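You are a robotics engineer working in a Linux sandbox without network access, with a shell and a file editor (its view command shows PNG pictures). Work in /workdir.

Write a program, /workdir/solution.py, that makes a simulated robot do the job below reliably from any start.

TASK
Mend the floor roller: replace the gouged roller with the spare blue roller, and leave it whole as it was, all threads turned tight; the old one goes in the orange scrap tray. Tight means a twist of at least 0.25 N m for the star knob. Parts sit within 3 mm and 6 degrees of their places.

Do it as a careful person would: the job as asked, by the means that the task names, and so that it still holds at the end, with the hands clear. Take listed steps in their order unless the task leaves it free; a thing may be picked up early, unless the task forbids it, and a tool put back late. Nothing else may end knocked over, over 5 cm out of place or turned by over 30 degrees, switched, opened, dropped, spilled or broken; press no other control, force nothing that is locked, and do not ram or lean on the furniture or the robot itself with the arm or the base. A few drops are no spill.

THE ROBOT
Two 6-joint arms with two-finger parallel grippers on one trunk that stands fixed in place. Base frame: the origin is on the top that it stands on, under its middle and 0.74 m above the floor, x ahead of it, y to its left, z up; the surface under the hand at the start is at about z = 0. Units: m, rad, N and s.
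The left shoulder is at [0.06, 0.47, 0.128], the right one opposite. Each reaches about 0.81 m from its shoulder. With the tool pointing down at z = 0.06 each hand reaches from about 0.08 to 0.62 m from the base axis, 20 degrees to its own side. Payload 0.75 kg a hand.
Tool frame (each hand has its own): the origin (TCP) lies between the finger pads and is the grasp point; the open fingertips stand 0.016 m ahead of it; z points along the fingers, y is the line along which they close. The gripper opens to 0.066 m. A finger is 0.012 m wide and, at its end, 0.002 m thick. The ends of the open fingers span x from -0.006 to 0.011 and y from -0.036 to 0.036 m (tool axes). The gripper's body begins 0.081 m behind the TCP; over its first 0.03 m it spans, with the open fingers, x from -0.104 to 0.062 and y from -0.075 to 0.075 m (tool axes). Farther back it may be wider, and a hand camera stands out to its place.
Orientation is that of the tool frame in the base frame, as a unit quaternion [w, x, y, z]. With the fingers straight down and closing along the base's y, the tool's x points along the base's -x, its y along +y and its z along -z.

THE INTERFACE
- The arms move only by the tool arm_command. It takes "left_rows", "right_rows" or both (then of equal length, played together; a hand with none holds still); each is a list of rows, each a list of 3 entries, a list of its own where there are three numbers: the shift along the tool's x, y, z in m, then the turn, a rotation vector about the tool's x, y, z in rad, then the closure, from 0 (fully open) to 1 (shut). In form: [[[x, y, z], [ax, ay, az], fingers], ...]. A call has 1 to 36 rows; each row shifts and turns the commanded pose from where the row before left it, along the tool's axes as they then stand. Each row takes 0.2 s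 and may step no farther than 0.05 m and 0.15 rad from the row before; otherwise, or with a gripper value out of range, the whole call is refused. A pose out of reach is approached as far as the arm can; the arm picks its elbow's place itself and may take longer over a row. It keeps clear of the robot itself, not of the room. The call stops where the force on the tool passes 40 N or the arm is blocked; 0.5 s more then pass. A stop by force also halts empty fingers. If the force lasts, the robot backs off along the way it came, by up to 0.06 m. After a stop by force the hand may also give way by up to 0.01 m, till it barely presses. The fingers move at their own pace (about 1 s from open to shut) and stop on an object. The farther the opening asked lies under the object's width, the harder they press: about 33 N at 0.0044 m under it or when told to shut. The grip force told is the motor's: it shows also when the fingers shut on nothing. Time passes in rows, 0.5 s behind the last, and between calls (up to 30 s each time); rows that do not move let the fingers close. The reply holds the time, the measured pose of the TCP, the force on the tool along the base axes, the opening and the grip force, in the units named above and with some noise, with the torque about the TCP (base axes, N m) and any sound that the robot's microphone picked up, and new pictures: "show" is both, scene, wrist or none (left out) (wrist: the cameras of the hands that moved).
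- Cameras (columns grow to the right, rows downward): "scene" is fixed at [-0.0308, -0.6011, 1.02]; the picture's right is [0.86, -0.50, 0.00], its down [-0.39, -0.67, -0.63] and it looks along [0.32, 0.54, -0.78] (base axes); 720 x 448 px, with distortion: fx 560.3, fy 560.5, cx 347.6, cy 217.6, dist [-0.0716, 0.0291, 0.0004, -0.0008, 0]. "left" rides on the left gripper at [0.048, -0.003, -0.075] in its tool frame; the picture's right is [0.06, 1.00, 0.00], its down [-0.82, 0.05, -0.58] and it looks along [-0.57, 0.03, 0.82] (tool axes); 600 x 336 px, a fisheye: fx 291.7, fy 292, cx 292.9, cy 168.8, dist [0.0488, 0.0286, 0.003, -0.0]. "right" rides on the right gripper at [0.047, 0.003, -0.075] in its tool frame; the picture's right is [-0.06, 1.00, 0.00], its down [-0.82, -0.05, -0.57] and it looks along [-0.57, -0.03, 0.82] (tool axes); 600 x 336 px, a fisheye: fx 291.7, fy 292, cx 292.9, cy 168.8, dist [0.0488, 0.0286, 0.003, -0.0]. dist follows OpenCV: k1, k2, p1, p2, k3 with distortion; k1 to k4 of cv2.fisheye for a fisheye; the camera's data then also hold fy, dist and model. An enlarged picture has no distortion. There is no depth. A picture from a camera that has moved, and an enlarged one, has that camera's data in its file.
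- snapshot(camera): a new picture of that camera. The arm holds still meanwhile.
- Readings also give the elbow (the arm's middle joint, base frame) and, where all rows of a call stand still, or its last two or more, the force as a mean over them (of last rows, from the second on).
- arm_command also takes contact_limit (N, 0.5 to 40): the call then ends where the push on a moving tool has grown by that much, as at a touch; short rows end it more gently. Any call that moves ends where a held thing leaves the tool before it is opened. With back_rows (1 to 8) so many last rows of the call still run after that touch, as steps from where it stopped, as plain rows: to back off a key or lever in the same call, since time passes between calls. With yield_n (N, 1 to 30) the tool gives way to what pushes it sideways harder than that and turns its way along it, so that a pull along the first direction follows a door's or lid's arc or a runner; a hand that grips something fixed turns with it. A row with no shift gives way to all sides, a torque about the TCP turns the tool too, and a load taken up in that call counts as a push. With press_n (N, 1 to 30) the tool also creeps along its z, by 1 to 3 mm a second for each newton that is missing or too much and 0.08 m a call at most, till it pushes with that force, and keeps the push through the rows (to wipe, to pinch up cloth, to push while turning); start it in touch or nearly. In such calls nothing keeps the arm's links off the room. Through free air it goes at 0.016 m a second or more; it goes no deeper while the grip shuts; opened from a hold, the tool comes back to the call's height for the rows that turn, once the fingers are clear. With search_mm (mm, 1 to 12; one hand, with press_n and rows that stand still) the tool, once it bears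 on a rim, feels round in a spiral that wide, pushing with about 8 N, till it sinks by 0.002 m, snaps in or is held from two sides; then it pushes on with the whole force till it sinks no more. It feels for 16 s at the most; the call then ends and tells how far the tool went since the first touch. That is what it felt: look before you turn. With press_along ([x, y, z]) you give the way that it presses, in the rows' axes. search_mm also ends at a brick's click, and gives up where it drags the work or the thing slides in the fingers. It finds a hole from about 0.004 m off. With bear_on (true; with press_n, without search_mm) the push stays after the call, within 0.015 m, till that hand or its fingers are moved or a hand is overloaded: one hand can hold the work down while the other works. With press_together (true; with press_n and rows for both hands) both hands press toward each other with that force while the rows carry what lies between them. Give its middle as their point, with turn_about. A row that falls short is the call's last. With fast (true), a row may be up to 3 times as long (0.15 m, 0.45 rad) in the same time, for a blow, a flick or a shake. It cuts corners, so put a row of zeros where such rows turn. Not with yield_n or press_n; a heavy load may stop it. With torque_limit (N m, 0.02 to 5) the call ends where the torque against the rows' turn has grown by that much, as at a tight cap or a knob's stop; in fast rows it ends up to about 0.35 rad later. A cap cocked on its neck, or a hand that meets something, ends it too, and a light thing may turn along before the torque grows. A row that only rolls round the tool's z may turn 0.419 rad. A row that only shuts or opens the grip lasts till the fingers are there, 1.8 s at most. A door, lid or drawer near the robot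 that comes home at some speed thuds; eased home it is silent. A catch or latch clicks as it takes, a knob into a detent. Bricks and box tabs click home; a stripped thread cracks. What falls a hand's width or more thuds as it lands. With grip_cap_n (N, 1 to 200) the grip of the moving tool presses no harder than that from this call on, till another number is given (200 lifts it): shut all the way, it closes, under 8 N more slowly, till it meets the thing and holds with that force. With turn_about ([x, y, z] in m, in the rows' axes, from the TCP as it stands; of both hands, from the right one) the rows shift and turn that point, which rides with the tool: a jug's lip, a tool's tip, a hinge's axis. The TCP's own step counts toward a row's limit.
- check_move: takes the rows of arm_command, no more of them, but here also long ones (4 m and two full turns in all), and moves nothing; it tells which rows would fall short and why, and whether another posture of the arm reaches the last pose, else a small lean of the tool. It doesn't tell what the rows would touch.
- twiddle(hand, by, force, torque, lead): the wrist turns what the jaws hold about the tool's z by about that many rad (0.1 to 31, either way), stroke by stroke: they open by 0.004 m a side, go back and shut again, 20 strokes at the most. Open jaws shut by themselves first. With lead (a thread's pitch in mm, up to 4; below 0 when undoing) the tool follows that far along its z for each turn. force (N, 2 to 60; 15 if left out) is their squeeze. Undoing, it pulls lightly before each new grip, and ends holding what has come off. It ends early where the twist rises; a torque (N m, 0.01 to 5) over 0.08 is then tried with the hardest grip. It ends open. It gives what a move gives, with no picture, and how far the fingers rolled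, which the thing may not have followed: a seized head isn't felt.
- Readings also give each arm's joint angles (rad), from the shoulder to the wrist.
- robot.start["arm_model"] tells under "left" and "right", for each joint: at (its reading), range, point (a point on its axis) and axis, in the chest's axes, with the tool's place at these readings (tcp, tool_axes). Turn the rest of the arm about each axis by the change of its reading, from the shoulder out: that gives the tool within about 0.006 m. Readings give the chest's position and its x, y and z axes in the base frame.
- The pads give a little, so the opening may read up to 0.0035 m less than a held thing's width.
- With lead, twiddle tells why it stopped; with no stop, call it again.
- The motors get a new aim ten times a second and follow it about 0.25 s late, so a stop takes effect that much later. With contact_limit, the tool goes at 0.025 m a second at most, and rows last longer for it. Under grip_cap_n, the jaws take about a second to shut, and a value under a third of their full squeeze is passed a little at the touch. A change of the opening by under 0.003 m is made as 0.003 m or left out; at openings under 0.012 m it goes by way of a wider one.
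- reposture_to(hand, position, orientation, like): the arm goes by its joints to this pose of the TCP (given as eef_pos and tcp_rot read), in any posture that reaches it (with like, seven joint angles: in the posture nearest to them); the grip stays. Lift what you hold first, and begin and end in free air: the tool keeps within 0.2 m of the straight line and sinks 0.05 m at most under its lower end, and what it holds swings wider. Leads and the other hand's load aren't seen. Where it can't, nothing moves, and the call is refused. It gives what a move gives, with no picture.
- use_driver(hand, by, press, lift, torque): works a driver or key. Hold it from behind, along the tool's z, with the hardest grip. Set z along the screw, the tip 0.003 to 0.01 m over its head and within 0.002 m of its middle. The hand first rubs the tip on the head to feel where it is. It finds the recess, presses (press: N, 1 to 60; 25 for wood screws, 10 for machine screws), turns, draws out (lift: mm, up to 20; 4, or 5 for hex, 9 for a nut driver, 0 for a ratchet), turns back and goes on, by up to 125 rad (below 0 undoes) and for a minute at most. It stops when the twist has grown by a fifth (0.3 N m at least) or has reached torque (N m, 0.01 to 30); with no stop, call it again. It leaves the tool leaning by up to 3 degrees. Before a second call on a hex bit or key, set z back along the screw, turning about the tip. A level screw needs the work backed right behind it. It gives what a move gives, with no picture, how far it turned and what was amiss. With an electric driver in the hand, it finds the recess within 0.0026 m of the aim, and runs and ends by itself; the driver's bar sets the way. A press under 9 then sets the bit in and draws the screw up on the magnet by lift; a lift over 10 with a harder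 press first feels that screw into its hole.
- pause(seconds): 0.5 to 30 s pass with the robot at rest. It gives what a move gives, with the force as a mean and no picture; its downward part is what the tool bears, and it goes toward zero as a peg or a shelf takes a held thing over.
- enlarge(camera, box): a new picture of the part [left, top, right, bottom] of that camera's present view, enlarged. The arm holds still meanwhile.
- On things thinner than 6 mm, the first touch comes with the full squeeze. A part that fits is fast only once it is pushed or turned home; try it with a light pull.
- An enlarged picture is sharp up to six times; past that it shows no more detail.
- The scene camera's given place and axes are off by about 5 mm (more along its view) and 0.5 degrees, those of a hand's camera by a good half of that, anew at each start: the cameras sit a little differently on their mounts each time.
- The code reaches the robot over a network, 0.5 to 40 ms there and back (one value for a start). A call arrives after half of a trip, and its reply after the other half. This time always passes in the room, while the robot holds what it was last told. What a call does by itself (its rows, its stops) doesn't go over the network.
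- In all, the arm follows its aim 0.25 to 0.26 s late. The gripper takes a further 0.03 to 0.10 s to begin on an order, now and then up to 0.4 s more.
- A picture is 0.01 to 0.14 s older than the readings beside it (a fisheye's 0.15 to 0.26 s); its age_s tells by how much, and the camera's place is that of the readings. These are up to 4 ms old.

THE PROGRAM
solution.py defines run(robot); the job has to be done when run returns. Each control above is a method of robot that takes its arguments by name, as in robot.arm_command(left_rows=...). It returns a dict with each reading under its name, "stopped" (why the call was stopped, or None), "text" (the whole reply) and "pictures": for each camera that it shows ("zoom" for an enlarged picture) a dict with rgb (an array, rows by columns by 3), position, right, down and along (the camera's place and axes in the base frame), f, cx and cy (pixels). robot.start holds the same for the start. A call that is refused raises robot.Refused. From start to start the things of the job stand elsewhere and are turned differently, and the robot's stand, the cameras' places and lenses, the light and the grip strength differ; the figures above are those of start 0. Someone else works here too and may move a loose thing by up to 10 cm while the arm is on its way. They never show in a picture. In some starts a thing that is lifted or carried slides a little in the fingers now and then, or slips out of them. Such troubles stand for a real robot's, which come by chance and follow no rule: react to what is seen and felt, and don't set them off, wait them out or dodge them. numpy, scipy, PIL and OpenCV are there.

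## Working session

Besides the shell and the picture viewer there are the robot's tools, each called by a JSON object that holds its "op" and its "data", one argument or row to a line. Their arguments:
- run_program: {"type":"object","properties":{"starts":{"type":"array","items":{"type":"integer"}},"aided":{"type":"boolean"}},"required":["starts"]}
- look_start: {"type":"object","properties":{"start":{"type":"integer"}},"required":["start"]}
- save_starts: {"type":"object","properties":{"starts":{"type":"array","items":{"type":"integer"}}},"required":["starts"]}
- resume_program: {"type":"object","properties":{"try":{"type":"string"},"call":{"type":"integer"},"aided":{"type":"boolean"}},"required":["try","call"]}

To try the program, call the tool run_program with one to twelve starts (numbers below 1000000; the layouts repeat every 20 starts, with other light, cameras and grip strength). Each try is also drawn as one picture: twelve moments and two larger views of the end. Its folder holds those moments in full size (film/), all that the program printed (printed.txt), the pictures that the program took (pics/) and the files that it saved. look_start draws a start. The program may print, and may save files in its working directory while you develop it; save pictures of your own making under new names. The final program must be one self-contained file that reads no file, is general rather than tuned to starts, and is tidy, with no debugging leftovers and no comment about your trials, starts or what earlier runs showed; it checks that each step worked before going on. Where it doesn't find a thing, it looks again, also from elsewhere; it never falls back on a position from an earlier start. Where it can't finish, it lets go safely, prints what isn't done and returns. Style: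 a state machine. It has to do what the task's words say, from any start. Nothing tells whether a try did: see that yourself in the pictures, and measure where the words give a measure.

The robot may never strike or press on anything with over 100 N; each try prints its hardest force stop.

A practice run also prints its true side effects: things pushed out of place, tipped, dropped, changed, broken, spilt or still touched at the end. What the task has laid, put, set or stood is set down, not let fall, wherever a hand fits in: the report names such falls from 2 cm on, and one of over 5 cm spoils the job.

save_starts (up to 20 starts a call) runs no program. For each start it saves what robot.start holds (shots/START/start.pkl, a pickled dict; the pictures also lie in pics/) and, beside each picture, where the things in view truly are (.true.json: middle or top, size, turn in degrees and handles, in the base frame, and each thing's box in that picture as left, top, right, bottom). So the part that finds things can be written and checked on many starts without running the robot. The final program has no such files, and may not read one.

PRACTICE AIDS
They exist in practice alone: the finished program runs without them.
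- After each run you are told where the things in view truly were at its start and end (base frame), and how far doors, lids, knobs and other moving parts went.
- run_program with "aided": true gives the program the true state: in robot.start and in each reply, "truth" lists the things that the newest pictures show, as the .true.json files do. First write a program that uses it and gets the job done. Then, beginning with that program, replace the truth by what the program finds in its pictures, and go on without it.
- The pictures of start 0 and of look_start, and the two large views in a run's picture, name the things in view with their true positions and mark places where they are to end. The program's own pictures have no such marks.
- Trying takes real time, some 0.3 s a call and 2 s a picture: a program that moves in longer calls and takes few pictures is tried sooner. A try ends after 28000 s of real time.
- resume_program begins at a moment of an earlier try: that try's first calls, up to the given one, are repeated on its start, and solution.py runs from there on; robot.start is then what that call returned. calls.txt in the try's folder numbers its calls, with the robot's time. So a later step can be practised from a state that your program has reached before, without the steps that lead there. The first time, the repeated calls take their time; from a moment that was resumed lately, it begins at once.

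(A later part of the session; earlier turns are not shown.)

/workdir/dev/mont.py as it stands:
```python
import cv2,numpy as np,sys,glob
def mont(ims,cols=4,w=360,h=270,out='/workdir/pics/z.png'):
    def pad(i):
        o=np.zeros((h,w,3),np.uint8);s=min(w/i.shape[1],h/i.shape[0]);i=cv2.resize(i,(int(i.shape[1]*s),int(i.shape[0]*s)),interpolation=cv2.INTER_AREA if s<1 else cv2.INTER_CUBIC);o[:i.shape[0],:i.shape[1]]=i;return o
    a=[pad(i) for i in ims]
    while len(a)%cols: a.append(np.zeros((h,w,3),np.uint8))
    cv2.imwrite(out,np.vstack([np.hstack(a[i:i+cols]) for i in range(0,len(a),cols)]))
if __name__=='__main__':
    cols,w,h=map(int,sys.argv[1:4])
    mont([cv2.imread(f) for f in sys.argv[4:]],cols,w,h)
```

```bash
cd /workdir; cmp solution.py runs/048_start375/solution.py && echo same; for d in runs/04[458]_start*; do grep -H Setback $d/printed.txt | sed 's#runs/##; s#/printed.txt##; s/the left arm was stopped: stopped in row [0-9]* (left hand): //; s/; the commanded.*//'; done; cat runs/04[458]_start*/printed.txt | grep -c "is mended"; python3 dev/mont.py 4 320 200 $(for d in runs/048_start*; do ls $d/film/11_*; done)
```

```text
same
044_start341:Setback in start_thread: the knob does not go over its stud
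044_start342:Setback in grasp: the fingers have not caught the side plate
044_start348:Setback in bring: the held thing left the tool
044_start348:Setback in grasp: the fingers have not caught the spacer
044_start350:Setback in bring: the held thing left the tool
044_start350:Setback in lift: the held thing left the tool
044_start351:Setback in lift: the star knob has not come up
045_start354:Setback in lift: the side plate has not come up
045_start354:Setback in recover: the held thing left the tool
045_start357:Setback in thread_on: the spare roller does not get down to its seat
045_start357:Setback in lift: the side plate has not come up
045_start357:Setback in recover: the held thing left the tool
045_start359:Setback in lift: the held thing left the tool
048_start364:Setback in bring: the held thing left the tool
048_start371:Setback in bring: the held thing left the tool
36
```

View /workdir/pics/z.png

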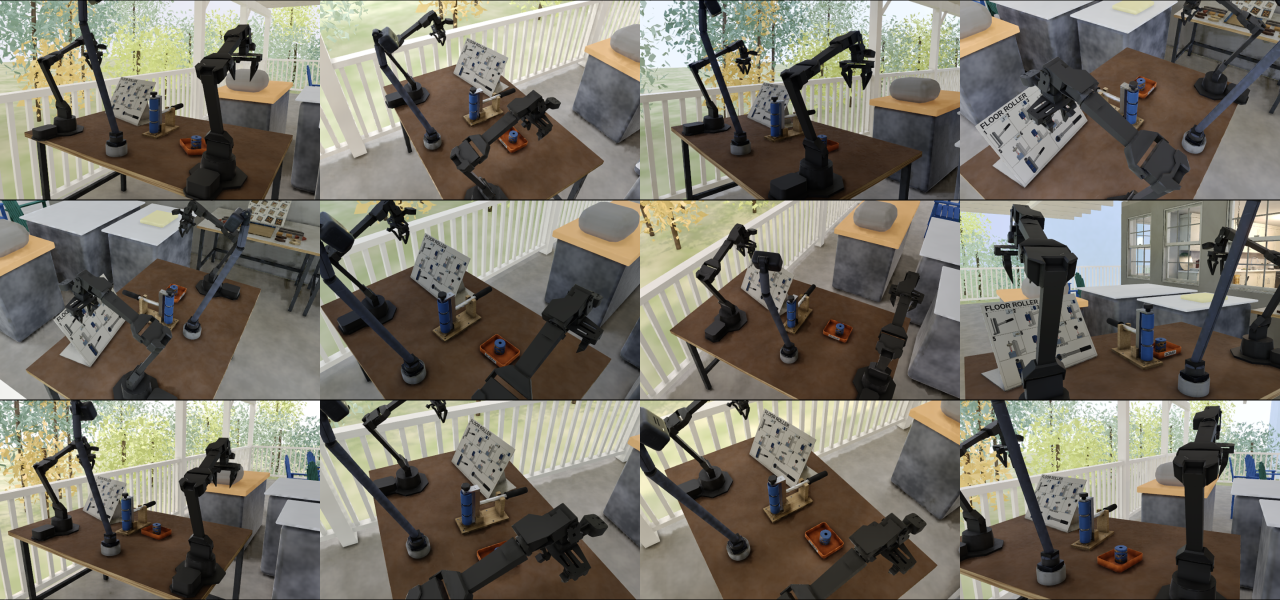

